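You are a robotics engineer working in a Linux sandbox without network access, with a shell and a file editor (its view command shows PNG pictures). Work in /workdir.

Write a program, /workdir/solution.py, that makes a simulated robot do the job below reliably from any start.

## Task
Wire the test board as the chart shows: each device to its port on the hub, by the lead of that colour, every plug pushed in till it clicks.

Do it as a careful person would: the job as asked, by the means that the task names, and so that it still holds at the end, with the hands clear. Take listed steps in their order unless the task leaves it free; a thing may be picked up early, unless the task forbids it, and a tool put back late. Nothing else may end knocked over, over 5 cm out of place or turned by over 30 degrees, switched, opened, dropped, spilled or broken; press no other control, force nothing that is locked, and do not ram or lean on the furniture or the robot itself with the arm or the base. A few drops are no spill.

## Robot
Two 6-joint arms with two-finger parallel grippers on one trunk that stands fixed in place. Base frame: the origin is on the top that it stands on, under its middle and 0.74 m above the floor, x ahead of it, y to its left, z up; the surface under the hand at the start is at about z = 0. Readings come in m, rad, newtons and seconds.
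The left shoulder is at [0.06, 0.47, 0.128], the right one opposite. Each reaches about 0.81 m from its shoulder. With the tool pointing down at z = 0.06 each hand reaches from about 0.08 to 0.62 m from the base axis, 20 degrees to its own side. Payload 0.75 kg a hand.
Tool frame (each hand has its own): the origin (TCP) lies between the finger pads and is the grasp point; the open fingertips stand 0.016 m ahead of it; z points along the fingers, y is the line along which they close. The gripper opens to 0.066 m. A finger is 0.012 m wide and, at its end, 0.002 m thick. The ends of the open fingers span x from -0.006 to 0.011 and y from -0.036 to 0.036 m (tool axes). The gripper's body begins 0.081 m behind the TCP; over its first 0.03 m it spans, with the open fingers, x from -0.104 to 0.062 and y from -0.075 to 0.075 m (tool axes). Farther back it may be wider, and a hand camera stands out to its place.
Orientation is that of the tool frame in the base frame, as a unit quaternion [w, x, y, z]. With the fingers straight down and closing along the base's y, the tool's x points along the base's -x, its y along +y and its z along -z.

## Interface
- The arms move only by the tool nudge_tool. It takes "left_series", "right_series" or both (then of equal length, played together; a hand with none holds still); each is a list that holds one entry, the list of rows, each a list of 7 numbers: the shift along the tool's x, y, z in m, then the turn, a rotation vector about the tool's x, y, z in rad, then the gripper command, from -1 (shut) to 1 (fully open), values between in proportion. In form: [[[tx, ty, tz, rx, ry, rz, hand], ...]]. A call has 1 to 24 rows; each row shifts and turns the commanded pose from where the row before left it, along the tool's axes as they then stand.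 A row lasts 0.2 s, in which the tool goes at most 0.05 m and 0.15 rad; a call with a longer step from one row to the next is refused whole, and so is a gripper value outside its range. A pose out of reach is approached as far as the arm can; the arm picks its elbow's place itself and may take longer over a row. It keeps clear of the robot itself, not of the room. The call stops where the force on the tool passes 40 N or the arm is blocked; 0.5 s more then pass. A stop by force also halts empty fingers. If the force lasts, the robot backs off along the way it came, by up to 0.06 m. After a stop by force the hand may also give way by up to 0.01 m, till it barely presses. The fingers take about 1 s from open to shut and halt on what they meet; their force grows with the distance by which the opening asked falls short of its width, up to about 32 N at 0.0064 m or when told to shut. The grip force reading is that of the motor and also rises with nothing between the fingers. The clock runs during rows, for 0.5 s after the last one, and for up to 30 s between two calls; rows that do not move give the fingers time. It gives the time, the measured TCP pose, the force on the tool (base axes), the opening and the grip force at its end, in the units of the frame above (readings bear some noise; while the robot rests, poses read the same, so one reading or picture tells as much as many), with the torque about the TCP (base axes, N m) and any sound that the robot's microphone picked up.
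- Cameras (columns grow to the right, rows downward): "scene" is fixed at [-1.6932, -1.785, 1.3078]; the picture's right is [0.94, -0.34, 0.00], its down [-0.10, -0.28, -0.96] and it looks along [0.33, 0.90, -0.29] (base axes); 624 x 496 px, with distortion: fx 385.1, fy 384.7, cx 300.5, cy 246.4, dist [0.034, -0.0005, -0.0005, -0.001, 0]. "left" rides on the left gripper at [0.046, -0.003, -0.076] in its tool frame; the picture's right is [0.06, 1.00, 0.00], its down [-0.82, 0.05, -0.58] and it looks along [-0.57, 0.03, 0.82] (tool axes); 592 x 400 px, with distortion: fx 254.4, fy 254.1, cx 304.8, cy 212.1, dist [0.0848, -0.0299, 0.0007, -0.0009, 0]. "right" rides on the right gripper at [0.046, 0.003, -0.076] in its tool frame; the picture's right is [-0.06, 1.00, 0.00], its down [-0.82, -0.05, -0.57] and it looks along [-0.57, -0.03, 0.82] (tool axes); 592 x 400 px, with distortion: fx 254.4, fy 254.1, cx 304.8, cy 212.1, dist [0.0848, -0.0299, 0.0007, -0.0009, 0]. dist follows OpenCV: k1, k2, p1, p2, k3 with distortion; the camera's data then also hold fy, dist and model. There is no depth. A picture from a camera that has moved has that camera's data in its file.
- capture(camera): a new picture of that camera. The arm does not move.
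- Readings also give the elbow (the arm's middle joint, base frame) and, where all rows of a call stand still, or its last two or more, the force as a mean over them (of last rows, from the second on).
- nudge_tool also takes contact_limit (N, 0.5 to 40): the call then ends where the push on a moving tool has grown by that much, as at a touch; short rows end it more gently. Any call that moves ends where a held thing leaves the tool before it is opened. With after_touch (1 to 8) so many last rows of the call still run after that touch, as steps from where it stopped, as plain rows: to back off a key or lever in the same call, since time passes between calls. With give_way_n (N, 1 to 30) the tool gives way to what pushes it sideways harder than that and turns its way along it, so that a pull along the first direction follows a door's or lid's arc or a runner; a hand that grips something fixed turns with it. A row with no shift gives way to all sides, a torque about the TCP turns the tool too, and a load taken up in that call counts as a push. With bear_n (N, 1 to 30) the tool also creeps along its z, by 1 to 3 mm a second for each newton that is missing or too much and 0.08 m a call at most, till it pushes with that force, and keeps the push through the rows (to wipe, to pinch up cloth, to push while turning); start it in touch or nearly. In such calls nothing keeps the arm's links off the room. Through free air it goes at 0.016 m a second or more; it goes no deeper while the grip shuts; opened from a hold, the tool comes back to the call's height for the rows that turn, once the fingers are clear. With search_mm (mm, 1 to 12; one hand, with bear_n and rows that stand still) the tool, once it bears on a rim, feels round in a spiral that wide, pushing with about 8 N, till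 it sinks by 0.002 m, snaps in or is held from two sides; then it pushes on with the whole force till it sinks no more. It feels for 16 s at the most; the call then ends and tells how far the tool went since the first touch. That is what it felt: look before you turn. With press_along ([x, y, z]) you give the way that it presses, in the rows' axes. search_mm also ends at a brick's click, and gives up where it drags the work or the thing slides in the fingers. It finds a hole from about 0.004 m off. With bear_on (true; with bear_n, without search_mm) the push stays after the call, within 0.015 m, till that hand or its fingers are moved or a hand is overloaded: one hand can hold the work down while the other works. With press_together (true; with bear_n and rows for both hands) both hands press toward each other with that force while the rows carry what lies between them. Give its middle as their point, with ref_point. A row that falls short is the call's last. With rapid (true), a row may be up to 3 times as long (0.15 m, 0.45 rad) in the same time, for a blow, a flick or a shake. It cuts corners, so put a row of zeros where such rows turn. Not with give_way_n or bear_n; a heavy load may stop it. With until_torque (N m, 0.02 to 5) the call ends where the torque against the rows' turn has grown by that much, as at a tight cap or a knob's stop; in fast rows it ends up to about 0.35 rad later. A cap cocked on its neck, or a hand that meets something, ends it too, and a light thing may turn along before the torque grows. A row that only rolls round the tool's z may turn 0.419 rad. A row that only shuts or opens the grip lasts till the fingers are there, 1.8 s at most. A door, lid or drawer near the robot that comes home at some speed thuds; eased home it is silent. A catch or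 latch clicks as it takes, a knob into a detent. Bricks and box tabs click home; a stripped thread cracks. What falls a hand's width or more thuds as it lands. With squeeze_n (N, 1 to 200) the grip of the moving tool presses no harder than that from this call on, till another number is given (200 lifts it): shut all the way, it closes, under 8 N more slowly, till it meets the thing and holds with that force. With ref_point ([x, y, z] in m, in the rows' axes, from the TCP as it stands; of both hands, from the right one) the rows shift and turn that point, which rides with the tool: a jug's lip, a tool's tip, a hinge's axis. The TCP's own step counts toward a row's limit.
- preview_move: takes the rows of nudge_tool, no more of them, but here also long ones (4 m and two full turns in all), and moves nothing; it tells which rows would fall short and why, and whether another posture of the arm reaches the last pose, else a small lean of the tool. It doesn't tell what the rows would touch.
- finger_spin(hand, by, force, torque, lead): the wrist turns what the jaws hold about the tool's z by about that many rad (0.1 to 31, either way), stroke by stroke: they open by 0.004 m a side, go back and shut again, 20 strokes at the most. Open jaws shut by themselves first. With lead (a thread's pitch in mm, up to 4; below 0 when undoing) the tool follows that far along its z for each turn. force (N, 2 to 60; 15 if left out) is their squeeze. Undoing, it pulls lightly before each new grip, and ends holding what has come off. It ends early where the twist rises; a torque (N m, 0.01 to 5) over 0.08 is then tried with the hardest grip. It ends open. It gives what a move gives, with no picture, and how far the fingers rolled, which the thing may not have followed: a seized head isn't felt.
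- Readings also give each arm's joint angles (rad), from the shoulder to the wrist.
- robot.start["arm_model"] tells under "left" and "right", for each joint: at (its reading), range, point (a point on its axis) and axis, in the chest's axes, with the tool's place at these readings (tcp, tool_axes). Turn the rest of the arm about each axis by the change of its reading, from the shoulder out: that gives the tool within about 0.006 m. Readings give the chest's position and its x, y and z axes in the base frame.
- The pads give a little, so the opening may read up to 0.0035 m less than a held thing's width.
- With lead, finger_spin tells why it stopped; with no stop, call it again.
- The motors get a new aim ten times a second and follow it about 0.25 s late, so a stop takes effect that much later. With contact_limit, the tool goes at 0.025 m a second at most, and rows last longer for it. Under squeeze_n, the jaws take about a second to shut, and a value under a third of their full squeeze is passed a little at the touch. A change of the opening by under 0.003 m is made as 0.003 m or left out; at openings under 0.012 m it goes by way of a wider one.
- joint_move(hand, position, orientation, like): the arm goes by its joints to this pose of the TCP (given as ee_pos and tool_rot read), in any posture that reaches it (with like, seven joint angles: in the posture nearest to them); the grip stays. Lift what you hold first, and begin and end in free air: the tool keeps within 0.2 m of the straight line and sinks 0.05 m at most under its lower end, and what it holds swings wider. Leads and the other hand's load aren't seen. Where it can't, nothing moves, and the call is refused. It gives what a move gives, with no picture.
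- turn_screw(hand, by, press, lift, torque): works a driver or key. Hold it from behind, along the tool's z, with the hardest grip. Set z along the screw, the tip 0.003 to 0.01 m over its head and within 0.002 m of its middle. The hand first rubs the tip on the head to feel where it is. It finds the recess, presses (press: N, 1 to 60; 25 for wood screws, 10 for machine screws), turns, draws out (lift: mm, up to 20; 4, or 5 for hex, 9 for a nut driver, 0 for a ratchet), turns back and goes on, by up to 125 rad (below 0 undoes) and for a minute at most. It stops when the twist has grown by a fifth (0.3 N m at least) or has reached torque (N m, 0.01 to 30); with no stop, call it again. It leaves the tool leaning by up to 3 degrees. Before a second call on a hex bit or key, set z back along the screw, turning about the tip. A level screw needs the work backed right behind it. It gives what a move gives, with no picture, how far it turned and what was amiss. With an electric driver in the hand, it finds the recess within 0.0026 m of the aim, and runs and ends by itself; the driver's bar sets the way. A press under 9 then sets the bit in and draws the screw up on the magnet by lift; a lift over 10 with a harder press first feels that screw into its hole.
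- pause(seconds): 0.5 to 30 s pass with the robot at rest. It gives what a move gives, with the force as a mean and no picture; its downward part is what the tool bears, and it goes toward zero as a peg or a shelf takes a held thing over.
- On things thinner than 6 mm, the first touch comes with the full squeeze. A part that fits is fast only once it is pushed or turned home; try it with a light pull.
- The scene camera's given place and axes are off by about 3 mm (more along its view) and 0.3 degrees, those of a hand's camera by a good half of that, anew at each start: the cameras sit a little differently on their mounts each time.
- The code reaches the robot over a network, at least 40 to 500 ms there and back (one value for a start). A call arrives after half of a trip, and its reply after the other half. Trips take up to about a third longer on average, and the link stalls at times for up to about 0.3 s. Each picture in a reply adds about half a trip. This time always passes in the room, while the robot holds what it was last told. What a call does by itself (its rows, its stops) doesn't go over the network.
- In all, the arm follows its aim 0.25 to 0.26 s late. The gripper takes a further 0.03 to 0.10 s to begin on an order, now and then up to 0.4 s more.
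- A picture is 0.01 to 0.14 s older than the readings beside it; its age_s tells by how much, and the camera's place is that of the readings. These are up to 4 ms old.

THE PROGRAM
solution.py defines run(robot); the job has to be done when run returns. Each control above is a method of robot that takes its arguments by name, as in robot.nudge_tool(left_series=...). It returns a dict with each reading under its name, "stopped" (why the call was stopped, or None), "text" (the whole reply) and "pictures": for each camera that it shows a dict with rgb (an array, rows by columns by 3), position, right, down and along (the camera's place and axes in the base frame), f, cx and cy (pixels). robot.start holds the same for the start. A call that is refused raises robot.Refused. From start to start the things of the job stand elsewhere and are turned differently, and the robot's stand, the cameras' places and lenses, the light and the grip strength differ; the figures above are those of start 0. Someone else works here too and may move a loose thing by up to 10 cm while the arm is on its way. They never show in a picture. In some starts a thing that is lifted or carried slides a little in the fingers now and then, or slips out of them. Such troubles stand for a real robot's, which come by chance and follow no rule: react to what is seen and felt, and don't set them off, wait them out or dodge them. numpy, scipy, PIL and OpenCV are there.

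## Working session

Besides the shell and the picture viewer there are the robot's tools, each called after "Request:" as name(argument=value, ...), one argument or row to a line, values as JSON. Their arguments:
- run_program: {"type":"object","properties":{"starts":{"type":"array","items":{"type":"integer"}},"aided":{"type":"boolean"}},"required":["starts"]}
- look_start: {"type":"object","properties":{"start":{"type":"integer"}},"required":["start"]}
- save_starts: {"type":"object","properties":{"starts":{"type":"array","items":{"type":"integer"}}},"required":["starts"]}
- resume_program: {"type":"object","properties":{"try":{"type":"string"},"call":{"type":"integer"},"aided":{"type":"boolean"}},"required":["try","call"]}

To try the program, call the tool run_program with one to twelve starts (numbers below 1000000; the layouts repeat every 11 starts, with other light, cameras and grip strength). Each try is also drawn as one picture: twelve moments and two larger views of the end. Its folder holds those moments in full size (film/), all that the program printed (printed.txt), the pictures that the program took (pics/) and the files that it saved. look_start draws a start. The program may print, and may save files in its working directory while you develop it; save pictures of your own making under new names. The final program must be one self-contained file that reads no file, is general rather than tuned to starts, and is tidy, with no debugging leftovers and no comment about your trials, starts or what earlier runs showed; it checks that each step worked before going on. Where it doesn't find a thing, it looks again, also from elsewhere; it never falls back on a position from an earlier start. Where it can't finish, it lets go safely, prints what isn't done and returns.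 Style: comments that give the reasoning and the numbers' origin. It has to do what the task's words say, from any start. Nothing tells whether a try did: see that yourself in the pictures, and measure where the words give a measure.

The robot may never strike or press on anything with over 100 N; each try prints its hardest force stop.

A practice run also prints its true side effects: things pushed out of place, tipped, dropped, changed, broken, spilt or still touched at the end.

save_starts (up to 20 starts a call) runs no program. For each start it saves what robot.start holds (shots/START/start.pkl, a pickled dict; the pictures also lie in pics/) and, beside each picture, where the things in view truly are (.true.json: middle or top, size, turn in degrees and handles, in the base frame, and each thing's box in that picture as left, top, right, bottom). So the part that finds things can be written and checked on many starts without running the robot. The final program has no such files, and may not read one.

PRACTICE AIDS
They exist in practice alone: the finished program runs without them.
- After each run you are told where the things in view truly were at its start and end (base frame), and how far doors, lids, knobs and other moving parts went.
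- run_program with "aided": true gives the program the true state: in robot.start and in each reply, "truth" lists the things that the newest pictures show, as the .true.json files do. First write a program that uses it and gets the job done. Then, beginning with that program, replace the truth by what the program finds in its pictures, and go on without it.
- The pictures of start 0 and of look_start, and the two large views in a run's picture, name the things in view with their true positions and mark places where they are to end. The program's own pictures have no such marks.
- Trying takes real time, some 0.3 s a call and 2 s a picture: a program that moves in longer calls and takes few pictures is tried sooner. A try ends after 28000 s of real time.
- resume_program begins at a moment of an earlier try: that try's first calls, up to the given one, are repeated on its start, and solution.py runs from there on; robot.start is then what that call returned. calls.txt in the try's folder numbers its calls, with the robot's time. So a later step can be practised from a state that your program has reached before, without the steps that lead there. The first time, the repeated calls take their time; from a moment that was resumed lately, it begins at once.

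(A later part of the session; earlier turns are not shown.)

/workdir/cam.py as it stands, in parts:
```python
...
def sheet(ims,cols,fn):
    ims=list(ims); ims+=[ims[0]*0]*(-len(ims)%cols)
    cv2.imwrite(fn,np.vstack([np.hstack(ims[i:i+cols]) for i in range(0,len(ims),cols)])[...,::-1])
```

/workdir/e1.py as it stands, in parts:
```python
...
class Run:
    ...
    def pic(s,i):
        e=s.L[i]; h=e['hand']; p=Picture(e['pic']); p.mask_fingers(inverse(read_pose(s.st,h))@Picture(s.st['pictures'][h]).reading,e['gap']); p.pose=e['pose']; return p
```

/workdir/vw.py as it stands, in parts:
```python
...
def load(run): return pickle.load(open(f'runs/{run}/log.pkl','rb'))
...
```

```bash
cd /workdir && sed -n 1,300p job.py
```

```text
from core import *  # DBG

NOSE = {"round": 8 * MM, "flat": 8 * MM, "block": 12 * MM}
STIFFNESS = np.array([70.0, 200.0, 240.0, 60.0, 100.0, 60.0])
PLAY = np.array([4, 7, 7, 2, 2, 3]) * 1e-3
LONGEST_LAG, LARGEST_TWIST = 0.064, 6.5 * DEG
EASY_BEND = 0.8
TRAVEL_Z = 0.11
CARRY_Z = 0.075
CLEAR_X = -0.075
HOVER = 0.068
DITHER = np.array([(0, 0, 0), (0, 0, 0), (0, 0, 0), (0, 0, 1.2), (0, 1.2, 0), (0, -1.2, 0), (0, 0, -1.2)]) * MM


class Stopped(Exception):
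    """A move ended early: the arm met something, or what it held has left the fingers."""


class Missing(Stopped):
    """A plug is nowhere to be seen."""


class Arm:
    def __init__(self, robot, hand):
        self.robot, self.hand, start = robot, hand, robot.start
        self.side = 1 if hand == "left" else -1
        self.kinematics = Kinematics(start["arm_model"][hand], pose(start["chest position"]))
        self.mount = inverse(read_pose(start, hand)) @ Picture(start["pictures"][hand]).reading
        self.calibration = Calibration(self.kinematics, self.mount)
        self.grip, self.bias, self.heard, self.parked = 1.0, np.zeros(6), "", False
        self.read(start)
        self.command = self.reading

    def read(self, reply):
        self.reading = read_pose(reply, self.hand)
        self.q = self.kinematics.solve(self.reading, np.array(reply[self.hand + "_joint angles"])[Kinematics.JOINTS])
        self.gap = reply[self.hand + "_finger_gap"]
        self.heard += " " + str(reply.get("heard", ""))
        self.force = np.array(reply[self.hand + "_ft_force"])  # DBG

    @property
    def tool(self):
        return self.calibration.tool(self.q)

    def rows_to(self, goal, speed):
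        change, begin, rows = difference(goal, self.command), self.command, []
        count = int(max(np.linalg.norm(change[:3]) / 0.03, np.linalg.norm(change[3:]) / 0.09) / speed) + 1
        for share in (1 - np.cos(np.pi * np.arange(1, count + 1) / count)) / 2:
            step = pose(begin[:3, 3] + share * change[:3], rotvec(share * change[3:]) @ begin[:3, :3])
            rows.append([*difference(inverse(self.command) @ step, np.eye(4)).tolist(), self.grip])
            self.command = step
        return rows

    def send(self, rows, rest=1, **options):
        rows, self.parked = rows + [[0.0] * 6 + [self.grip]] * rest, False
        for first in range(0, len(rows), 24):
            try:
                reply = self.robot.nudge_tool(**{self.hand + "_series": [rows[first:first + 24]]}, **options)
            except self.robot.Refused as refusal:
                self.command = self.reading
                raise Stopped(str(refusal))
            self.read(reply)
            LOG.append(dict(kind="move", hand=self.hand, command=self.command, tool=self.tool, reply={k: v for k, v in reply.items() if k != "pictures"}))  # DBG
            if "heard" in reply: note("HEARD", reply["heard"])  # DBG
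            if reply["stopped"]:
                note("STOPPED", reply["stopped"], where(self.tool)[:3])  # DBG
                self.command, self.bias = self.reading, np.zeros(6)
                raise Stopped(reply["stopped"])

    def bend(self, target):
        """The elbow's bend with the tool at this pose; below zero if the arm can't get there."""
        q = self.calibration.joints_for(target, self.q)
        low, high = self.kinematics.range.T
        error = difference(self.calibration.tool(q), target)
        return q[2] if np.abs(error).max() < MM and np.all((q > low + 0.03) & (q < high - 0.03)) else -1.0

    def reaches(self, target):
        return self.bend(target) > 0.25

    def give(self, target):
        """Joint angles by which the arm gives way for each newton that a held plug is pushed into the board with."""
        q = self.calibration.joints_for(target, self.q) + self.calibration.state[6:12]
        tool, J = self.kinematics.forward(q, True)
        force = tool[:3, :3] @ target[0, :3]
        angles = J.T @ np.r_[force, np.cross(tool[:3, 2] * 13 * MM, force)] / STIFFNESS
        shift, twist = np.split(J @ angles, 2)
        return angles, min(LONGEST_LAG / np.linalg.norm(shift), LARGEST_TWIST / np.linalg.norm(twist))

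    def go(self, *targets, speed=0.9, extra=0.0, learn=False):
        rows, before, q = [], self.q, self.q
        for target in targets:
            goal = self.calibration.joints_for(target, q)
            aim = goal + self.bias + extra + PLAY * np.clip((goal - q) / 0.003, -1, 1)
            rows, q = rows + self.rows_to(self.kinematics.forward(aim), speed), goal
        self.send(rows)
        self.short, self.stuck = np.clip(q - self.q, -0.012, 0.012), np.abs(self.q - before) < 0.001
        if learn:
            self.bias += 0.5 * self.short * ~self.stuck
        error = difference(self.tool, targets[-1])
        if np.abs(error[:3]).max() > 0.01: note("   off", show(error), self.force, "at", where(targets[-1])[:3])  # DBG
        return error

    def settle(self, target, tolerance, tries, axes=(0, 1, 2)):
        urge = np.zeros(6)
        for n in range(tries):
            error = self.go(target, speed=0.3, extra=urge, learn=True)
            if np.linalg.norm(error[list(axes)]) < tolerance and np.linalg.norm(error[:3]) < 3 * MM:
                break
            urge = (urge + 0.6 * self.short) * self.stuck
        note("   settled", n, show(error), self.force)  # DBG
        return error

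    def set_opening(self, gap):
        self.grip = float(np.clip(gap / 0.033 - 1, -1, 1))

    def move_fingers(self, gap):
        self.set_opening(gap)
        self.send([], rest=2)

    def travel(self, target):
        here, path = self.tool, []
        level = max(TRAVEL_Z, min(here[2, 3], target[2, 3]))
        if here[2, 3] < level - 5 * MM:
            path.append(here @ pose([0, 0, -(level - here[2, 3]) / abs(here[2, 2])]))
        if target[2, 3] < level - 5 * MM:
            path.append(target @ pose([0, 0, -(level - target[2, 3]) / abs(target[2, 2])]))
        return self.go(*path, target)

    def capture(self):
        reply = self.robot.capture(camera=self.hand)
        picture = Picture(reply["pictures"][self.hand])
        picture.mask_fingers(self.mount, self.gap)
        self.reading = picture.reading @ inverse(self.mount)
        self.q = self.kinematics.solve(self.reading, self.q)
        picture.pose = self.calibration.camera(self.q)
        LOG.append(dict(kind="look", hand=self.hand, tag="", pic=reply["pictures"][self.hand], q=self.q, gap=self.gap, pose=picture.pose, tool=self.tool, truth=reply.get("truth")))  # DBG
        return picture

    def find_board(self):
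        for x, z, lean in ((0.2, 0.2, 35), (0.2, 0.22, 20), (0.28, 0.2, 42), (0.15, 0.25, 28)):
            self.send(self.rows_to(hand_down([x, 0.16 * self.side, z], lean * DEG), 0.9))
            for closer in (False, True):
                if closer:
                    self.go(hand_down([-0.11, 0.14 * self.side, 0.14], 40 * DEG))
                picture = self.capture()
                score, board, camera = guess_board(picture)
                self.calibration.reset(board)
                sockets = self.calibration.update(picture, self.q, guess=camera)
                note("board", self.hand, round(score), len(sockets), where(board))  # DBG
                if score < 10:
                    break
                if closer and len(sockets) >= 6:
                    return True
        return False

    def park(self):
        if not self.parked:
            if self.tool[2, 3] < TRAVEL_Z:
                self.travel(self.tool @ pose([0, 0, -0.09]))
            self.send(self.rows_to(hand_down([0.24, 0.36 * self.side, 0.25]), 0.9))
            self.parked = True


def grasp_pose(plug, lean, along, turn=0.0, raised=0.0):
    point = apply(plug, [along, 0, 0])
    tip_z = max(point[2] - 4.5 * MM, 2.5 * MM) + raised
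    hand = hand_down([0, 0, 0], lean, heading(plug) + turn)
    lowest = min(apply(hand, [(-6 * MM, 0, 16 * MM), (9 * MM, 0, 16 * MM)])[:, 2])
    pads = apply(hand, [1.5 * MM, 0, 11 * MM])
    return pose([point[0] - pads[0], point[1] - pads[1], tip_z - lowest]) @ hand


def hand_points(gap):
    finger = [(x, side * (gap / 2 + y), z) for side in (-1, 1) for z in np.arange(-40, 17, 4) * MM
              for x in np.linspace(-6 * MM + (z - 16 * MM) * 0.06, 10 * MM - (z - 16 * MM) * 0.2, 4)
              for y in np.linspace(0, 2 * MM - (z - 16 * MM) * 0.34, 3)]
    body = [(x, y, -81 * MM) for x in np.linspace(-0.104, 0.062, 9) for y in np.linspace(-0.075, 0.075, 9)]
    camera = [(x, y, -60 * MM) for x in (0.03, 0.066) for y in (-0.022, 0, 0.022)]
    return np.array(finger + body + camera)


def finger_columns(gap):
    half = gap / 2 / MM + 2
    return columns(np.arange(-8, 13, 2.5), np.linspace(-half, half, 15), np.arange(16, -56, -4))


def holds_plug(gap):
    return 0.012 < gap < 0.0155


class Grasp:
    """A way to take a plug: the hand's lean, the place along the plug, the turn against it and the opening."""

    def __init__(self, lean, along, turn, gap):
        self.lean, self.along, self.turn, self.gap = lean * DEG, along * MM, turn * DEG, gap * MM
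        self.for_plugging = turn == 0 and lean > 0 and along > -10
        self.cost = abs(lean - 12) / 25 + abs(along + 1) / 20 + 0.3 * (gap < 28)
        if not self.for_plugging:
            self.cost += 2 + 2 * abs(np.sin(self.turn)) + 0.5 * (abs(turn) > 90)

    def pose(self, plug, raised=0.0):
        return grasp_pose(plug, self.lean, self.along, self.turn, raised * (self.along > -10 * MM))


GRASPS = [Grasp(lean, along, 0, gap) for lean in (-20, -8, 4, 12, 20, 28, 36) for along in (2, -1, -5, -9, -19, -32, -45) for gap in (21, 28)]
GRASPS += [Grasp(lean, along, turn, 28 if turn == 180 else 38)
           for lean in (-20, -8, 12, 28) for along in (0, -9, -19, -32) for turn in (25, -25, 180, 155, -155)]


class Job:
    def __init__(self, robot):
        self.arms = [Arm(robot, "left"), Arm(robot, "right")]
        self.wiring = {}
        self.clicked, self.seated, self.proud, self.pushed = set(), set(), {}, set()
        self.loose = {colour: [] for colour in COLOURS}
        self.misses = dict.fromkeys(SOCKETS, 0)

    def use(self, arm):
        for other in self.arms:
            if other is not arm:
                other.park()
        return arm

    def arms_for(self, y):
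        """Both arms, the one whose shoulder is nearer to this place on the board first."""
        on_base = apply(inverse(step_pose(self.arms[0].calibration.state[:6])), [0, y, 0])
        return self.arms[::1 if on_base[1] > 0 else -1]

    def open_sockets(self, colour):
        return [socket for socket in self.wiring[colour] if socket not in self.seated]

    def look(self, arm, held=None, tag=""):
        picture = arm.capture()
        before = picture.pose  # DBG
        rest = picture.without([seat(socket) for socket in self.seated] + ([] if held is None else [arm.tool @ held]))
        used = arm.calibration.update(rest, arm.q, self.seated)
        picture.pose = rest.pose
        LOG[-1].update(tag=tag, pose=picture.pose, tool=arm.tool, seated=set(self.seated), used=used, held=held)  # DBG
        if np.abs(difference(picture.pose, before)[:3]).max() > MM or tag == "front": note("   look", tag, used, show(difference(picture.pose, before)))  # DBG
        return picture

    def note_plugs(self, picture, colours):
        picture = picture.without([seat(socket) for socket in self.seated])
        in_view = lambda plug: picture.sample(picture.clear, picture.project(apply(plug, 1.5 * PLUG_PARTS[0][None]))).min() > 0.99
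        for colour in filter(self.open_sockets, colours):
            found = find_plugs(picture, colour)
            apart = lambda plug: all(np.linalg.norm(plug[:3, 3] - new[:3, 3]) > 0.02 for new, _ in found)
            kept = [plug for plug in self.loose[colour] if apart(plug) and not in_view(plug)]
            self.loose[colour] = ([plug for plug, _ in sorted(found, key=lambda f: -f[1])] + kept)[:len(self.open_sockets(colour))]
            if found: note("   seen", colour, *[f"{where(p)[[0, 1, 2, 3, 5]]} {s:.2f}" for p, s in found])  # DBG

    def view(self, arm, x, y, height, tag="view"):
        targets = []
        for lean in np.array([5, -10, 18, -25, 30, -38]) * DEG:
            eye = np.array([x - height * np.tan(lean + 11 * DEG), y, height])
            hand = hand_down([0, 0, 0], lean)
            target = pose(eye - apply(hand, arm.mount[:3, 3])) @ hand
            on_base = arm.kinematics.forward(arm.calibration.joints_for(target, arm.q))
            if on_base[0, 3] > 0.15 and target[0, 3] < 0.03 and arm.reaches(target):
                targets.append(target)
        if not targets:
            return None
        self.use(arm).set_opening(0.066)
        arm.travel(max(targets, key=lambda target: min(arm.bend(target), EASY_BEND)))
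        picture = self.look(arm, tag=tag)
        self.note_plugs(picture, self.wiring)
        return picture

    def survey(self, arm, colours):
        for x, y in ((-0.07, 0.1), (-0.07, 0.33), (-0.19, 0.33), (-0.19, 0.1), (-0.31, 0.1), (-0.31, 0.3), (-0.12, 0.48)):
            if any(len(self.loose[colour]) < len(self.open_sockets(colour)) for colour in colours):
                self.view(arm, x, y * arm.side, 0.25)

    def choose(self, colour):
        """The plug of this lead to go next, and its socket."""
        sockets = sorted(self.open_sockets(colour), key=lambda s: SOCKETS[s][0])
        plugs = sorted(self.loose[colour], key=lambda p: p[1, 3])
        if not plugs:
            raise Missing("no loose plug found")
        if len(plugs) == 1:
            return plugs[0], min(sockets, key=lambda s: abs(SOCKETS[s][0] - plugs[0][1, 3]))
        spreads = np.array([plugs[0][1, 3] - SOCKETS[sockets[0]][0], SOCKETS[sockets[1]][0] - plugs[1][1, 3]])
        first = int(np.argmin(spreads) if spreads.min() > -0.02 else np.argmax(spreads))
        return plugs[first], sockets[first]

    def locate(self, colour):
        """The next plug, its socket and a new picture from right above that plug."""
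        for _ in range(4):
            for arm in self.arms_for(SOCKETS[self.wiring[colour][0]][0]):
                self.survey(arm, [colour])
            before, socket = self.choose(colour)
            arms = self.arms_for(SOCKETS[socket][0] if abs(before[1, 3] - SOCKETS[socket][0]) < 0.1 else before[1, 3])
            picture = next(filter(None, (self.view(arm, min(before[0, 3], -0.04), before[1, 3], 0.22) for arm in arms)), None)
            if picture and len(self.loose[colour]) == len(self.open_sockets(colour)):
                plug, socket = self.choose(colour)
                if np.linalg.norm(plug[:3, 3] - before[:3, 3]) < 0.02:
                    return plug, socket, [picture]
        return *self.choose(colour), []

    def clearance(self, target, gap, plug):
```

```bash
cd /workdir && sed -n 300,600p job.py
```

```text
    def clearance(self, target, gap, plug):
        boxes = [((0, -0.39, 0), (0.1, 0.39, 0.066)), ((0.005, 0.15, 0), (0.1, 0.29, 0.122)), ((0.005, -0.36, 0), (0.1, -0.15, 0.122))]
        middles = [seat(s)[:3, 3] for s in self.seated if np.linalg.norm(seat(s)[:3, 3] - plug[:3, 3]) > 0.015]
        boxes += [(middle - [0.024, 0.0075, 0.007], middle + [0.014, 0.0075, 0.007]) for middle in middles]
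        points = np.concatenate([apply(target, hand_points(gap) - [0, 0, back]) for back in (0, 0.015, 0.03, 0.05)])
        return min(np.linalg.norm(np.maximum(np.maximum(low - points, points - high), 0), axis=1).min() for low, high in boxes)

    def plan_grasp(self, arm, plug, clutter, grasps, socket):
        """The best way to grip the plug, and how much of the fingers' way down to it is crossed by leads."""
        bends = {lean: arm.bend(grasp_pose(seat(socket), lean, 0.0)) if socket else EASY_BEND for lean in {g.lean for g in grasps}}
        stretch = lambda grasp: np.interp(bends[grasp.lean], [0.25, 0.3, EASY_BEND], [30, 2, 0]) * grasp.for_plugging
        rated = [(clutter.share(apply(grasp.pose(plug), finger_columns(grasp.gap))), grasp) for grasp in grasps]
        for share, grasp in sorted(rated, key=lambda r: 25 * r[0] + r[1].cost + stretch(r[1])):
            target = grasp.pose(plug)
            if self.clearance(target, grasp.gap, plug) > 3 * MM and arm.reaches(target) and arm.reaches(target @ pose([0, 0, -HOVER])):
                note("plan" if grasp.for_plugging else "plan rescue", arm.hand, np.r_[grasp.lean / DEG, grasp.along / MM, grasp.turn / DEG, grasp.gap / MM], "clutter", round(share, 2), "plain", round(rated[[g.cost for g in grasps].index(0)][0], 2), "bend", round(bends[grasp.lean], 2))  # DBG
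                return grasp, share
        return None, 0.0

    def find_again(self, picture, colour, plug):
        """The plug's pose in a close picture, where it was expected or near there."""
        lying = plug[2, 3] < 9 * MM and plug[2, 2] > np.cos(4 * DEG)
        spread = np.r_[3 * MM, 3 * MM, 0.5 * MM, DEG, DEG, 5 * DEG] if lying else np.r_[3 * MM, 3 * MM, 2 * MM, 8 * DEG, 6 * DEG, 5 * DEG]
        near, share = fit_plug(picture, picture.mask(colour), plug, spread, picture.pose)
        note("   again", show(difference(near, plug)), round(share, 2))  # DBG
        if share > 0.55:
            return near
        self.note_plugs(picture, [colour])
        raise Stopped("the plug is no longer where it was")

    def pick(self, arm, colour, plug, pictures, grasps, socket):
        """Grips the plug. Gives its pose in the hand, whether the grip is fit for plugging in, and the leads around."""
        grasp, _ = self.plan_grasp(arm, plug, Clutter(colour, plug, pictures), grasps, socket)
        if grasp is None:
            raise Stopped("no way to grip the plug")
        arm.set_opening(grasp.gap)
        arm.travel(grasp.pose(plug) @ pose([0, 0, -HOVER]))
        picture = self.look(arm, tag="hover")
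        plug = self.find_again(picture, colour, plug)
        clutter = Clutter(colour, plug, pictures + [picture])
        first, (grasp, share) = grasp, self.plan_grasp(arm, plug, clutter, grasps, socket)
        if grasp is None:
            raise Stopped("no way to grip the plug")
        target = grasp.pose(plug, 3 * MM * (share > 0.02))
        if grasp is not first:
            arm.set_opening(grasp.gap)
            arm.go(target @ pose([0, 0, -HOVER]), speed=0.6)
        arm.settle(target @ pose([0, 0, -0.016]), (grasp.gap - BODY[1]) / 3, 3, axes=(0, 1))
        if np.linalg.norm(arm.settle(target, 1.5 * MM, 3)[:3]) > 4 * MM:
            raise Stopped("the fingers did not get down beside the plug")
        arm.move_fingers(0)
        if 0.0155 < arm.gap and grasp.for_plugging:
            note("pinched", arm.gap)  # DBG
            arm.move_fingers(grasp.gap)
            arm.settle(grasp.pose(plug, 5 * MM), 1.5 * MM, 3)
            arm.move_fingers(0)
        held = inverse(arm.tool) @ plug
        note("grip", arm.gap, where(held))  # DBG
        self.loose[colour] = [p for p in self.loose[colour] if np.linalg.norm(p[:3, 3] - plug[:3, 3]) > 0.02]
        if arm.gap < 1.5 * MM:
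            raise Stopped("the fingers closed on nothing")
        if not (grasp.for_plugging and holds_plug(arm.gap)):
            return held, False, clutter
        axis = held[:3, 0] * [1, 0, 1] / np.linalg.norm(held[::2, 0])
        return pose(held[:3, 3] * [1, 0, 1], np.c_[axis, [0, 1, 0], np.cross(axis, [0, 1, 0])]), True, clutter

    def way_up(self, plug, clutter):
        """Poses that draw a lying plug back from under any lead and then lift it."""
        above = lambda back: clutter.share(apply(plug, columns(np.arange(-8, 29, 2.5) - back, np.arange(-8, 9, 2), np.arange(8, 70, 4))))
        back = min((0, 15, 30, 45, 60), key=lambda back: above(back) + back / 1000)
        note("   back", back, [round(above(b), 2) for b in (0, 15, 30, 45, 60)])  # DBG
        x, y, z = apply(plug, [-back * MM, 0, 0])
        path = [(x, y, z + 3 * MM)] if back else []
        path += [(CLEAR_X, y, z + 5 * MM)] if x > CLEAR_X else []
        return [pose(place, plug[:3, :3]) for place in path + [(min(x, CLEAR_X), y, CARRY_Z)]]

    def put_down(self, arm, colour, socket, held, clutter, path):
        """Lays the held plug on a free spot in front of its socket."""
        plug = path[-1]
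        turned = rotvec([0, 0, np.clip(-heading(plug), -90 * DEG, 90 * DEG)]) @ plug[:3, :3]
        ends = [seat(s)[:3, 3] for s in self.wiring[colour] if s in self.seated] + [p[:3, 3] for p in self.loose[colour]]
        others = [p[:3, 3] for plugs in self.loose.values() for p in plugs]

        def cost(place):
            crowd = clutter.share(place + columns(np.arange(-18, 29, 3), np.arange(-20, 21, 3), np.arange(-6, 60, 4)))
            stretch = sum(max(np.linalg.norm(place - end) - 0.2, 0) for end in ends)
            near = sum(np.linalg.norm(place - other) < 0.045 for other in others)
            return 10 * crowd + 30 * stretch + near + 4 * np.linalg.norm((place - plug[:3, 3])[:2]) + 2 * abs(place[1] - SOCKETS[socket][0])

        places = [np.array([x, plug[1, 3] + y, BODY[2] / 2]) for x in np.arange(-0.09, -0.22, -0.02) for y in np.arange(-0.2, 0.21, 0.02)]
        places.sort(key=cost)
        place = next((p for p in places if arm.reaches(pose(p, turned) @ inverse(held))), None)
        if place is None:
            raise Stopped("no place to lay the plug down")
        above = pose([*place[:2], CARRY_Z], turned)
        lowest = min(apply(above @ inverse(held), hand_points(arm.gap))[:, 2].min(), apply(above, PLUG_PARTS[0])[:, 2].min())
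        note("put down", place / MM, round(cost(place), 2))  # DBG
        arm.go(*[p @ inverse(held) for p in path + [above, pose([0, 0, 0.012 - lowest]) @ above]], speed=0.6, learn=True)
        arm.go(pose([0, 0, 1.5 * MM - lowest]) @ above @ inverse(held), speed=0.3)
        self.loose[colour].append(pose(place, rotvec([0, 0, heading(above)])))
        arm.move_fingers(0.028)

    def fit_held(self, arm, picture, colour, held):
        picture.clear = np.ones_like(picture.clear)
        mask, camera = picture.mask(colour), arm.calibration.camera_on_tool()
        near, share = fit_plug(picture, mask, held, np.r_[0.5 * MM, MM, 0.4 * MM, DEG, 0.6 * DEG, DEG], camera)
        far, far_share = fit_plug(picture, mask, held, np.r_[5 * MM, MM, 4 * MM, DEG, 10 * DEG, DEG], camera, (16, 10, 6, 3, 2))
        slid = np.linalg.norm(difference(far, held) * [1, 0, 1, 0, 0.03, 0]) > 2.5 * MM and far_share > share + 0.08
        note("   held", show(difference(near, held)), round(share, 2), show(difference(far, held)), round(far_share, 2), "SLID" * int(slid))  # DBG
        return (far, far_share) if slid else (near, share)

    def enter(self, arm, socket, held, aim):
        """Brings the nose into the mouth of the socket."""
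        nose, grip = NOSE[SOCKETS[socket][1]], inverse(held)
        correction = np.array([0, 0, 0.4 * MM])
        for attempt in range(3):
            if attempt:
                arm.go(aim @ seat(socket, nose + 13 * MM) @ grip, speed=0.3)
            arm.go(aim @ seat(socket, nose + 8 * MM) @ grip, speed=0.3, learn=True)
            arm.settle(aim @ seat(socket, nose + 2 * MM) @ grip, 0.8 * MM, 4, axes=(1, 2))
            arm.go(pose(correction) @ aim @ seat(socket, nose - 2 * MM) @ grip, speed=0.1)
            off = difference(arm.tool @ held, aim @ seat(socket))[:3] * [0, 1, 1]
            if abs(off[1]) < 1.2 * MM and abs(off[2]) < 0.8 * MM:
                break
            correction -= 0.6 * np.clip(off, -2 * MM, 2 * MM)
            note("   again from", off / MM)  # DBG

    def press_home(self, arm, socket, held, aim):
        """Pushes harder and harder till the click is heard."""
        nose, grip, arm.heard, steer = NOSE[SOCKETS[socket][1]], inverse(held), "", np.zeros(3)
        angles, most = arm.give(seat(socket) @ grip)
        off = lambda: difference(arm.tool @ held, seat(socket))[:3]
        for pushes, speed in ((np.unique(np.minimum([7, 12, 17, 21], most)), 0.12), ([min(most + 4, 24)], 0.6), ([26], 0.9), ([30], 0.9)):
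            try:
                for push in pushes:
                    note("   push", round(push), show(difference(arm.tool @ held, seat(socket))), arm.force, round(most))  # DBG
                    if nose + off()[0] > 3.5 * MM:
                        target = pose([2 * MM, 0, 0]) @ arm.tool
                    else:
                        steer = np.clip(steer - 0.7 * (off() - aim[:3, 3]) * [0, 1, 1], -2 * MM, 2 * MM)
                        target = pose(steer) @ aim @ seat(socket, -off()[0] - 1.5 * MM) @ grip
                    arm.go(target, speed=speed, extra=angles * push)
                    if "snap" in arm.heard:
                        break
                note("   pushed", show(difference(arm.tool @ held, seat(socket))), arm.force)  # DBG
                arm.go(arm.tool, speed=0.25)
            except Stopped:
                pass
            note("   eased", show(difference(arm.tool @ held, seat(socket))), arm.force)  # DBG
            if "snap" in arm.heard or nose + off()[0] < 2.5 * MM or not holds_plug(arm.gap):
                break
        return "snap" in arm.heard

    def release(self, arm):
        arm.move_fingers(0.034)
        arm.go(arm.tool @ pose([0.004, 0, -HOVER]), speed=0.6)

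    def plug_in(self, arm, colour, socket, held, clutter):
        front = seat(socket, NOSE[SOCKETS[socket][1]] + 0.018)
        over = pose([front[0, 3], front[1, 3], CARRY_Z])
        arm.go(*[p @ inverse(held) for p in self.way_up(arm.tool @ held, clutter) + [over, front]], speed=0.6)
        for _ in range(2):
            held, share = self.fit_held(arm, self.look(arm, held, tag="front"), colour, held)
            if share < 0.4 or not holds_plug(arm.gap):
                break
            aim = pose(DITHER[self.misses[socket] % len(DITHER)])
            self.enter(arm, socket, held, aim)
            if self.press_home(arm, socket, held, aim):
                self.clicked.add(socket)
                self.seated.add(socket)
                self.pushed.discard(socket)
                return self.release(arm)
            self.misses[socket] += 1
            self.look(arm, held, tag="failed")  # DBG
            arm.go(front @ inverse(held), speed=0.3)
        self.put_down(arm, colour, socket, held, clutter, [over])

    def connect_one(self, colour):
        plug, socket, pictures = self.locate(colour)
        note("=====", colour, socket, where(plug), time.strftime("%X"))  # DBG
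        arms = self.arms_for(SOCKETS[socket][0])
        arm = next((a for a in arms if self.plan_grasp(a, plug, Clutter(colour, plug, []), GRASPS, None)[0]), arms[0])
        held, fit, clutter = self.pick(self.use(arm), colour, plug, pictures, GRASPS, socket if arm is arms[0] else None)
        if fit and arm is arms[0]:
            self.plug_in(arm, colour, socket, held, clutter)
        else:
            self.put_down(arm, colour, socket, held, clutter, self.way_up(arm.tool @ held, clutter))

    def push_again(self, colour, socket):
        out, picture = self.proud.pop(socket)
        note("===== again", colour, socket, out / MM)  # DBG
        arm = self.use(self.arms_for(SOCKETS[socket][0])[0])
        held, fit, _ = self.pick(arm, colour, seat(socket, out), [picture], [g for g in GRASPS if g.for_plugging], socket)
        if fit and not self.press_home(arm, socket, held, np.eye(4)):
            self.pushed.add(socket)
        self.release(arm)

    def inspect(self):
        """Looks at every plug that was put in. One that is gone counts as loose, one that stands out as proud."""
        colours = {socket: colour for colour, sockets in self.wiring.items() for socket in sockets}
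        unsure, faults = set(self.clicked), {}
        for shift, height in ((0.03, 0.2), (-0.02, 0.22), (0.0, 0.19)):
            waiting = sorted(unsure, key=lambda s: SOCKETS[s][0])
            while waiting:
                y = SOCKETS[waiting[0]][0] + shift
                picture = self.view(self.arms_for(y)[0], -0.015, y, height, "inspect")
                for socket in [s for s in waiting if abs(SOCKETS[s][0] - y) < 0.055]:
                    waiting.remove(socket)
                    out = stands_out(picture, colours[socket], socket) if picture else None
                    if out is not None and out < (3 * MM if socket in self.pushed else 1.8 * MM):
                        unsure.remove(socket)
                        self.seated.add(socket)
                    elif out is not None:
                        faults[socket] = out, picture
        self.proud = {s: faults[s] for s in unsure if s in faults and faults[s][0] <= NOSE[SOCKETS[s][1]]}
        self.seated -= {s for s in unsure if s in faults and s not in self.proud}
        note("INSPECTED", {s: round(v[0] / MM, 1) for s, v in self.proud.items()}, "open", set(colours) - self.seated, "unsure", unsure)  # DBG

    def let_go(self):
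        """Gets both hands empty and clear after a move that went wrong."""
        for arm in self.arms:
            try:
                tips = apply(arm.tool, [0, 0, 16 * MM])
                if arm.grip < -0.9 and arm.gap > 1.5 * MM and tips[2] > 0.012 and tips[0] < -0.024:
                    back = pose([min(CLEAR_X - tips[0], 0), 0, 0]) @ arm.tool
                    arm.go(back, pose([0, 0, 5 * MM - tips[2]]) @ back, speed=0.4)
            except Stopped:
                pass
            if arm.grip < -0.9:
                arm.move_fingers(0.028)

    def attempt(self, step, *arguments):
        try:
            step(*arguments)
        except Stopped as reason:
            note("FAILED", arguments, reason)  # DBG
            self.let_go()
            return reason

    def next_colour(self, colours):
        """The lead to wire next: leads already wired should loop over as few loose plugs as can be."""
        def covers(first, later):
            low, high = sorted(SOCKETS[socket][0] for socket in self.wiring[first])
            depth = 0.07 + np.sqrt(max(0.135 ** 2 - (high - low) ** 2 / 4, 0))
            inside = [min(p[1, 3] - low, high - p[1, 3], p[0, 3] + depth) for p in self.loose[later]]
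            return np.sum(np.clip(np.array(inside) / 0.03 + 1, 0, 1))

        side = {colour: SOCKETS[self.wiring[colour][0]][0] > 0 for colour in colours}
        trouble = {pair: covers(*pair) for pair in itertools.permutations(colours, 2)}
        return min(itertools.permutations(colours), key=lambda order: sum(trouble[pair] for pair in itertools.combinations(order, 2))
                   + 0.01 * sum(side[a] != side[b] for a, b in zip(order, order[1:])))[0]

    def find_wiring(self):
        for x, y, z, lean in ((-0.04, 0.06, 0.28, 54), (-0.1, 0.1, 0.26, 60), (-0.03, 0.0, 0.31, 49)):
            for arm in self.arms[::-1]:
                target = hand_down([x, y * arm.side, z], lean * DEG)
                if not self.wiring and arm.reaches(target):
                    self.use(arm).travel(target)
                    self.wiring = read_chart(arm.capture()) or {}
                    LOG[-1]["tag"] = "chart"  # DBG
        note(self.wiring)  # DBG

    def run(self):
        for arm in self.arms:
            if not self.use(arm).find_board():
                return
            for x, y, z, lean, yaw in ((-0.1, 0.08, 0.08, 24, 15), (-0.09, 0.26, 0.1, 28, -15)):
                arm.go(hand_down([x, y * arm.side, z], lean * DEG, yaw * arm.side * DEG))
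                self.look(arm, tag="calibrate")
        self.find_wiring()
        if TEST: TEST(self)  # DBG
        for arm in self.arms[::-1]:
            self.survey(arm, [c for c in self.wiring if SOCKETS[self.wiring[c][0]][0] * arm.side > 0])
        for _ in range(4):
            waiting = list(filter(self.open_sockets, self.wiring))
            while waiting:
                colour = self.next_colour(waiting)
                waiting.remove(colour)
                for _ in range(6):
                    if not self.open_sockets(colour) or isinstance(self.attempt(self.connect_one, colour), Missing):
                        break
            for colour, sockets in self.wiring.items():
                for socket in sockets:
                    if socket in self.proud:
                        self.attempt(self.push_again, colour, socket)
            self.attempt(self.inspect)
            if not self.proud and not any(map(self.open_sockets, self.wiring)):
                break
        for arm in self.arms:
            arm.park()


def run(robot):
    job = Job(robot)
    try:
        job.run()
    finally:
        pickle.dump(dict(log=LOG, start=robot.start), open("log.pkl", "wb"))  # DBG
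        print("not done:", [s for c in job.wiring for s in job.open_sockets(c)], list(job.proud))
TEST = None  # DBG
```

```bash
cd /workdir && cat col1.py; ls shots/100 shots/100/pics; python3 -c "
import json
d=json.load(open('shots/100/pics/000_left.true.json'))
print(type(d), d.keys() if isinstance(d,dict) else len(d))
for t in (d['things'] if isinstance(d,dict) else d)[:30]: print(t)
"; cat e1.py vw.py ov.py e3.py; ls runs
```

```text
from e1 import *
import json,glob
def shots():
    for d in sorted(glob.glob('shots/*')):
        st=pickle.load(open(d+'/start.pkl','rb'))
        for h in ('left','right'):
            p=Picture(st['pictures'][h]); p.mask_fingers(inverse(read_pose(st,h))@p.reading,.066)
            T=json.load(open(f'{d}/pics/000_{h}.true.json')); T=T if isinstance(T,list) else T.get('things',T)
            yield d,h,p,[t for t in T if t['name'].endswith('plug')]
if __name__=='__main__':
    from collections import defaultdict
    S=defaultdict(list)
    for d,h,p,T in shots():
        rgb=cv2.GaussianBlur(p.rgb,(0,0),.6); hsv=cv2.cvtColor(rgb,cv2.COLOR_RGB2HSV); hue,sat,val=np.moveaxis(hsv,-1,0)
        tab=(hue>70)&(hue<140)&(sat>.14)&(val>40)&(p.clear>0)
        if tab.sum()<500: print(d,h,'no table'); continue
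        g=np.median(rgb[tab],0); S['table'].append([*np.median(hsv[tab],0),*g])
        for t in T:
            b=t.get('box') or t.get('bbox'); u,v=(b[0]+b[2])//2,(b[1]+b[3])//2; u=int(u);v=int(v)
            if not(12<u<580 and 12<v<388) or p.clear[v-10:v+10,u-8:u+8].min()<1: continue
            S[t['name']].append([*np.median(hsv[v-3:v+1,u-1:u+2].reshape(-1,3),0),*np.median(rgb[v-3:v+1,u-1:u+2].reshape(-1,3),0),*g])
    pickle.dump(dict(S),open('col.pkl','wb'))
    np.set_printoptions(precision=2)
    for k,v in S.items():
        v=np.array(v); v[:,0]=(v[:,0]+30)%360-30; print(k,len(v),*[np.percentile(v[:,i],[0,3,50,97,100]) for i in range(3)])
shots/100:
pics
start.pkl

shots/100/pics:
000_left.json
000_left.png
000_left.true.json
000_right.json
000_right.png
000_right.true.json
000_scene.json
000_scene.png
000_scene.true.json
<class 'dict'> dict_keys(['time_s', 'things'])
{'name': 'yellow lead', 'centre': [0.032, 0.159, 0.003], 'corners': [[-0.018, 0.18, 0.002], [-0.017, 0.13, 0.002], [0.11, 0.136, 0.007], [0.104, 0.198, 0.007]], 'top_z': 0.007}
{'name': 'blue plug', 'centre': [0.175, 0.094, 0.007], 'size': [0.015, 0.014, 0.05], 'yaw': -119.0, 'tilt': 90, 'foot_top_z': [0.0, 0.014]}
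{'name': 'purple lead', 'centre': [0.123, -0.039, 0.003], 'corners': [[0.068, -0.059, 0.002], [0.195, -0.077, 0.007], [0.2, -0.015, 0.007], [0.077, -0.01, 0.002]], 'top_z': 0.007}
{'name': 'purple plug', 'centre': [0.223, -0.017, 0.007], 'size': [0.015, 0.014, 0.05], 'yaw': -95.0, 'tilt': 90, 'foot_top_z': [0.0, 0.014]}
{'name': 'purple plug', 'centre': [0.218, -0.079, 0.007], 'size': [0.015, 0.014, 0.05], 'yaw': -95.0, 'tilt': 90, 'foot_top_z': [0.0, 0.014]}
{'name': 'white lead', 'centre': [0.052, -0.21, 0.003], 'corners': [[-0.006, -0.229, 0.002], [0.126, -0.245, 0.007], [0.129, -0.183, 0.007], [0.001, -0.183, 0.002]], 'top_z': 0.007}
{'name': 'white plug', 'centre': [0.15, -0.184, 0.007], 'size': [0.015, 0.014, 0.046], 'yaw': -93.0, 'tilt': 90, 'foot_top_z': [0.0, 0.014]}
{'name': 'white plug', 'centre': [0.147, -0.246, 0.007], 'size': [0.015, 0.014, 0.046], 'yaw': -93.0, 'tilt': 90, 'foot_top_z': [0.0, 0.014]}
{'name': 'orange plug', 'centre': [0.214, -0.158, 0.007], 'size': [0.015, 0.014, 0.046], 'yaw': -69.0, 'tilt': 90, 'foot_top_z': [0.0, 0.014]}
{'name': 'orange plug', 'centre': [0.236, -0.216, 0.007], 'size': [0.015, 0.014, 0.046], 'yaw': -69.0, 'tilt': 90, 'foot_top_z': [0.0, 0.014]}
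{'name': 'wiring chart', 'centre': [0.515, -0.134, 0.133], 'size': [0.42, 0.193, 0.265], 'yaw': -91.0, 'tilt': 0, 'foot_top_z': [0.0, 0.265], 'box': [-17, 133, 152, 349]}
import sys,pickle,warnings; warnings.simplefilter('ignore')
from core import *
from cam import sheet,gam
WIR={"red": ("battery", "POWER"), "yellow": ("drive", "2"), "blue": ("arm", "1"),"purple": ("sensor", "4"), "white": ("camera", "USB"), "orange": ("lamp", "LAMP")}
COL={s:c for c,v in WIR.items() for s in v}
class Run:
    def __init__(s,name):
        s.D=pickle.load(open(f'runs/{name}/log.pkl','rb')); s.st=s.D['start']
        s.L=[e for e in s.D['log'] if e['kind']=='look']
    def pic(s,i):
        e=s.L[i]; h=e['hand']; p=Picture(e['pic']); p.mask_fingers(inverse(read_pose(s.st,h))@Picture(s.st['pictures'][h]).reading,e['gap']); p.pose=e['pose']; return p
import pickle,sys
from cam import *
def load(run): return pickle.load(open(f'runs/{run}/log.pkl','rb'))
def looks(D): return [e for e in D['log'] if e['kind']=='look']
if __name__=='__main__':
    D=load(sys.argv[1]); L=looks(D)
    idx=eval(sys.argv[2]); ims=[]
    crop=eval(sys.argv[3]) if len(sys.argv)>3 else (0,0,592,400,1,2)
    x0,y0,x1,y1,z,cols=crop
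    for i in idx:
        im=gam(L[i]['pic']['rgb'])[y0:y1,x0:x1][::-1,::-1]
        im=cv2.resize(im,None,fx=z,fy=z,interpolation=cv2.INTER_CUBIC)
        cv2.putText(im,f"{i+1} {L[i]['tag']}",(4,14),0,.5,(255,255,255),1)
        ims.append(im)
    sheet(ims,cols,'v/a.png')
from e1 import *
R=Run(sys.argv[1]); ims=[]
for i in eval(sys.argv[2]):
    p=R.pic(i); im=gam(p.rgb.astype(np.uint8)).copy()
    for n,(y,_,_) in SOCKETS.items(): cv2.circle(im,tuple(np.int32(p.project([0,y,SOCKET_Z]).round())),2,(255,0,255),-1)
    for y in np.arange(-.36,.36,.02): cv2.circle(im,tuple(np.int32(p.project([PLANK_EDGE[0],y,PLANK_EDGE[1]]).round())),1,(255,0,0),-1)
    im=im[::-1,::-1].copy(); cv2.putText(im,f"{i+1} {R.L[i]['tag']} {R.L[i]['hand']}",(4,14),0,.5,(255,255,255),1); ims.append(im)
sheet(ims,2,'v/a.png')
from e1 import *
R=Run(sys.argv[1]); ims=[]
for i in eval(sys.argv[2]):
    p=R.pic(i); im=gam(p.rgb.astype(np.uint8))
    im[p.mask('white')*p.clear>0]=(255,0,255)
    im[np.max([p.mask(c) for c in HUES],0)*p.clear>0]=(0,255,255)
    ims.append(im[::-1,::-1])
sheet(ims,2,'v/a.png')
002_start1
003_start0
004_start0
005_start0
006_start11
006_start12
006_start13
006_start14
006_start15
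006_start16
006_start17
006_start18
006_start19
006_start20
006_start21
007_start0
008_start0
009_start0
010_start0
011_start0
012_start3
012_start4
012_start6
012_start9
013_start3
013_start4
013_start6
013_start9
014_start0
014_start1
014_start2
014_start3
018_start4
019_start4
```

```bash
cd /workdir && sed -i "s/if t\['name'\].endswith('plug')\]/if t['name'].endswith('plug') and 'box' in t]/" col1.py && python3 col1.py 2>&1 | tail -20; python3 -c "
import json,glob
n=0;m=0
for f in glob.glob('shots/*/pics/000_[lr]*.true.json'):
    for t in json.load(open(f))['things']:
        if t['name'].endswith('plug'): n+=1; m+='box' in t
print(n,m)
"
```

```text
table 142 [ 78.94  84.05  96.72 119.66 123.27] [0.22 0.23 0.28 0.34 0.39] [ 81.01  99.07 127.42 163.79 179.37]
red plug 62 [4.05 5.14 7.03 8.56 8.71] [0.72 0.75 0.84 0.91 0.91] [148.14 168.18 203.73 253.64 254.75]
blue plug 150 [ 31.56 212.9  216.5  220.52 221.3 ] [0.1  0.35 0.65 0.76 0.78] [ 95.3  116.86 175.48 241.65 254.96]
white plug 105 [  9.69  29.69  49.71 194.27 239.88] [0.   0.   0.1  0.22 0.24] [190.88 194.91 243.35 254.98 255.  ]
orange plug 35 [20.82 21.05 24.14 31.78 34.18] [0.39 0.48 0.66 0.76 0.78] [207.79 209.7  248.68 255.   255.  ]
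yellow plug 97 [29.68 43.04 46.56 52.   56.6 ] [0.17 0.64 0.88 0.96 0.99] [142.59 177.95 236.38 254.79 254.93]
purple plug 147 [ 26.79 270.51 283.31 295.42 303.03] [0.17 0.34 0.48 0.56 0.65] [106.12 120.38 175.86 235.02 247.93]
1238 789
```

```bash
cd /workdir && head -c 2500 runs/014_start1/notes.txt; python3 - <<'E'
from e1 import *
R=Run('014_start1'); print(len(R.L)); print([(i,e['tag'],e['hand'][0]) for i,e in enumerate(R.L[:30])])
E
```

```text
1 board left 29 9 [314.8   0.    0.    0.    0.    0.4]
2 board left 48 10 [327.6   2.8   0.    0.    0.    5.5]
3    look calibrate ['arm', 'POWER', '1', '2', '5'] [ 4.5  0.9  0.6 -0.8 -0.2  0. ]
5 board right 45 10 [353.3  -7.2   0.    0.    0.   -9.1]
6 board right 47 9 [345.9 -50.2   0.    0.    0.   -5.4]
7    look calibrate ['2', '5', 'USB', 'LAMP', 'sensor'] [ 5.5 -2.2 -0.4  0.8 -0.3 -0.1]
9 chart [ 239.9 -133.3  198.8   -1.3   27.3] 0.59
9     ['battery', 'lamp', 'drive', 'arm', 'sensor', 'camera'] [0.4 0.1 0.4 0.9 1.7 0. ] [10. 10. 10. 10.  0. 10.]
9     ['POWER', 'LAMP', '2', '1', '4', 'USB'] [0.3 0.1 0.2 0.8 0.  0. ] [10.  10.  10.   9.3 10.   9.4  0.  10. ]
9 {'red': ('battery', 'POWER'), 'orange': ('lamp', 'LAMP'), 'yellow': ('drive', '2'), 'blue': ('arm', '1'), 'purple': ('sensor', '4'), 'white': ('camera', 'USB')}
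10    seen orange [ -80.5 -157.7    6.7   -0.2   20.7] 1.00 [ -58.8 -215.9    6.7   -0.    20.7] 1.00
10    seen purple [-78.1 -78.5   6.7   1.4  -3.8] 0.95 [-73.1 -16.8   6.8   0.8  -4.4] 1.00
11    seen orange [ -80.4 -157.7    6.8   -0.3   21.4] 1.00 [ -58.6 -215.8    6.9   -0.2   20.9] 1.00
12    seen white [-144.5 -184.4    7.    -0.1   -2.9] 0.71
13    seen orange [ -80.6 -157.9    6.8   -0.3   20.5] 1.00
13    seen purple [-78.1 -78.5   6.5   1.8  -3.2] 0.89 [-73.2 -16.8   7.   -0.1  -4.2] 0.62
13    seen white [-147.9 -246.     6.9    0.    -3.6] 0.76 [-144.4 -184.2    7.     0.2   -3.2] 0.64
14    seen blue [-121.5   95.1    6.7    0.4  -28.7] 0.86 [-91.7 149.6   6.6   0.8 -29.1] 0.98
14    seen purple [-78.3 -78.7   6.7  -0.2  -5.4] 0.95 [-73.2 -16.8   6.7  -0.4  -6. ] 0.91
15    seen blue [-91.8 149.7   6.8  -0.1 -29.6] 0.96
16    seen red [-166.6  341.5    6.6    0.7   23.1] 1.00 [-141.   284.6    6.6   -1.1   24.9] 0.93
16    seen blue [-121.9   95.4    6.6    0.2  -30. ] 1.00
17    seen red [-166.1  340.7    6.6   -0.3   24.3] 1.00 [-140.5  284.5    6.7    0.3   24.6] 1.00
17    seen blue [-121.5   95.1    6.7    0.   -28.5] 1.00 [-91.6 150.3   6.6   1.4 -23. ] 0.79
18    wider ({}, 0)
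18    seen red [-141.8  284.8    6.9   -0.5   22.5] 1.00
19    seen orange [ -80.5 -157.8    6.7   -0.2   20.2] 1.00 [ -58.7 -215.9    6.8   -0.2   20.3] 1.00
19    seen purple [-78.4 -78.5   6.6   0.5  -4.3] 0.95 [-73.  -16.6   6.7  -0.1  -4.5] 1.00
19 ===== orange LAMP [ -80.5 -157.8    6.7   -0.2   -0.2   20.2] 04:49:56
19 plan right [20. -1.  0. 28.] clutter 0.0 plain 0.0 bend 0.8
19 plan right [20. -1.  0. 28.] clutter 0.0 plain 0.294
[(0, '', 'l'), (1, '', 'l'), (2, 'calibrate', 'l'), (3, 'calibrate', 'l'), (4, '', 'r'), (5, '', 'r'), (6, 'calibrate', 'r'), (7, 'calibrate', 'r'), (8, 'chart', 'r'), (9, 'view', 'r'), (10, 'view', 'r'), (11, 'view', 'r'), (12, 'view', 'r'), (13, 'view', 'l'), (14, 'view', 'l'), (15, 'view', 'l'), (16, 'view', 'l'), (17, 'view', 'l'), (18, 'view', 'r'), (19, 'hover', 'r'), (20, 'front', 'r'), (21, 'view', 'r'), (22, 'view', 'r'), (23, 'hover', 'r'), (24, 'front', 'r'), (25, 'view', 'l'), (26, 'hover', 'l'), (27, 'front', 'l'), (28, 'view', 'l'), (29, 'view', 'l')]
```

```bash
cd /workdir && python3 - <<'E'
from e1 import *
R=Run('014_start1'); ims=[]
for i in (12,13,14,16):
    p=R.pic(i); ims.append(p.rgb.astype(np.uint8)[::-1,::-1])
sheet(ims,2,'v/a.png')
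E
```

```text
(no output)
```

View /workdir/v/a.png

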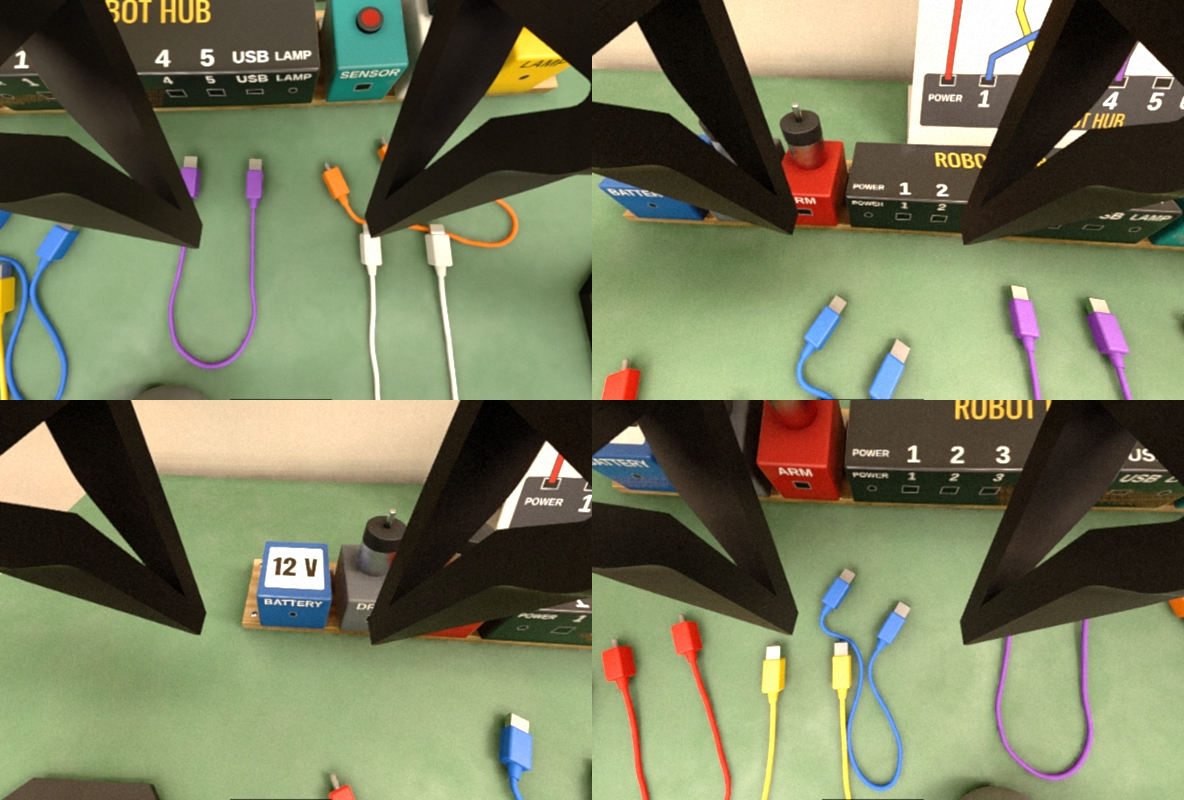

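```bash
cd /workdir && python3 - <<'E'
from e1 import *
R=Run('014_start1')
p=R.pic(16); im=p.rgb[::-1,::-1]
hsv=cv2.cvtColor(cv2.GaussianBlur(np.ascontiguousarray(im),(0,0),.6),cv2.COLOR_RGB2HSV)
np.set_printoptions(precision=2)
for v in range(244,304,4): print(v,im[v,181],hsv[v,181], '|', im[v,249],hsv[v,249])
print(im[200,60],hsv[200,60])
p=R.pic(12); im=p.rgb[::-1,::-1]
hsv=cv2.cvtColor(cv2.GaussianBlur(np.ascontiguousarray(im),(0,0),.6),cv2.COLOR_RGB2HSV)
for v in range(222,280,3): print(v,im[v,437],hsv[v,437])
ims=[cv2.resize(R.pic(16).rgb[::-1,::-1][230:320,150:280].astype(np.uint8),None,fx=5,fy=5,interpolation=cv2.INTER_CUBIC),cv2.resize(R.pic(12).rgb[::-1,::-1][205:295,345:475].astype(np.uint8),None,fx=5,fy=5,interpolation=cv2.INTER_CUBIC)]
sheet(ims,2,'v/a.png')
E
```

```text
244 [130. 128.  87.] [ 56.89   0.32 132.37] | [255. 244. 220.] [ 41.9    0.13 253.58]
248 [255. 255. 239.] [ 59.86   0.06 254.68] | [255. 247. 224.] [ 46.37   0.12 254.12]
252 [255. 255. 254.] [ 64.72   0.01 254.59] | [255. 243. 219.] [ 39.77   0.14 254.89]
256 [250. 248. 247.] [ 39.92   0.01 250.98] | [246. 224. 103.] [ 51.     0.55 247.34]
260 [254. 242. 122.] [ 55.12   0.5  251.51] | [253. 252. 134.] [ 59.67   0.47 252.84]
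264 [255. 255. 145.] [ 60.13   0.44 254.92] | [255. 255. 140.] [ 60.06   0.45 254.55]
268 [252. 253. 144.] [ 60.45   0.43 253.33] | [255. 255. 141.] [ 60.33   0.45 254.94]
272 [255. 255. 153.] [ 60.18   0.41 254.74] | [255. 255. 144.] [ 59.93   0.44 255.  ]
276 [255. 255. 150.] [ 59.93   0.41 254.35] | [255. 254. 143.] [ 59.61   0.43 254.57]
280 [250. 253. 152.] [ 60.86   0.39 253.48] | [254. 252. 144.] [ 59.25   0.43 253.53]
284 [253. 254. 155.] [ 60.22   0.39 253.74] | [255. 255. 150.] [ 59.95   0.42 254.85]
288 [251. 252. 154.] [ 60.6    0.39 252.98] | [255. 255. 123.] [ 59.82   0.51 254.66]
292 [255. 254. 112.] [ 59.85   0.56 254.55] | [252. 252. 112.] [ 59.95   0.55 253.13]
296 [255. 255. 109.] [ 59.93   0.58 254.72] | [253. 253. 117.] [ 59.71   0.54 253.57]
300 [255. 255. 118.] [ 59.82   0.55 254.94] | [255. 254. 113.] [ 59.39   0.55 254.  ]
[149. 172. 119.] [ 85.25   0.3  171.61]
222 [113. 123.  87.] [ 75.86   0.29 125.2 ]
225 [203. 188. 154.] [ 42.21   0.24 199.04]
228 [208. 189. 162.] [ 35.51   0.22 208.09]
231 [229. 215. 192.] [ 38.56   0.16 230.5 ]
234 [242. 233. 209.] [ 46.15   0.12 246.23]
237 [255. 255. 240.] [ 59.53   0.06 254.88]
240 [255. 255. 242.] [ 60.48   0.06 254.7 ]
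243 [253. 253. 237.] [ 59.59   0.06 253.84]
246 [255. 255. 238.] [ 60.     0.07 254.86]
249 [254. 254. 231.] [ 59.23   0.09 254.31]
252 [255. 254. 231.] [ 58.21   0.09 254.74]
255 [255. 255. 233.] [ 59.56   0.09 254.95]
258 [255. 255. 231.] [ 56.93   0.1  254.96]
261 [255. 255. 233.] [ 55.91   0.1  254.68]
264 [255. 253. 227.] [ 51.43   0.12 253.22]
267 [221. 208. 182.] [ 39.97   0.17 220.56]
270 [204. 192. 169.] [ 40.77   0.17 201.3 ]
273 [177. 173. 146.] [ 52.44   0.18 171.77]
276 [101. 107.  79.] [ 71.91   0.24 116.13]
279 [90. 99. 69.] [ 77.69   0.28 105.79]
```

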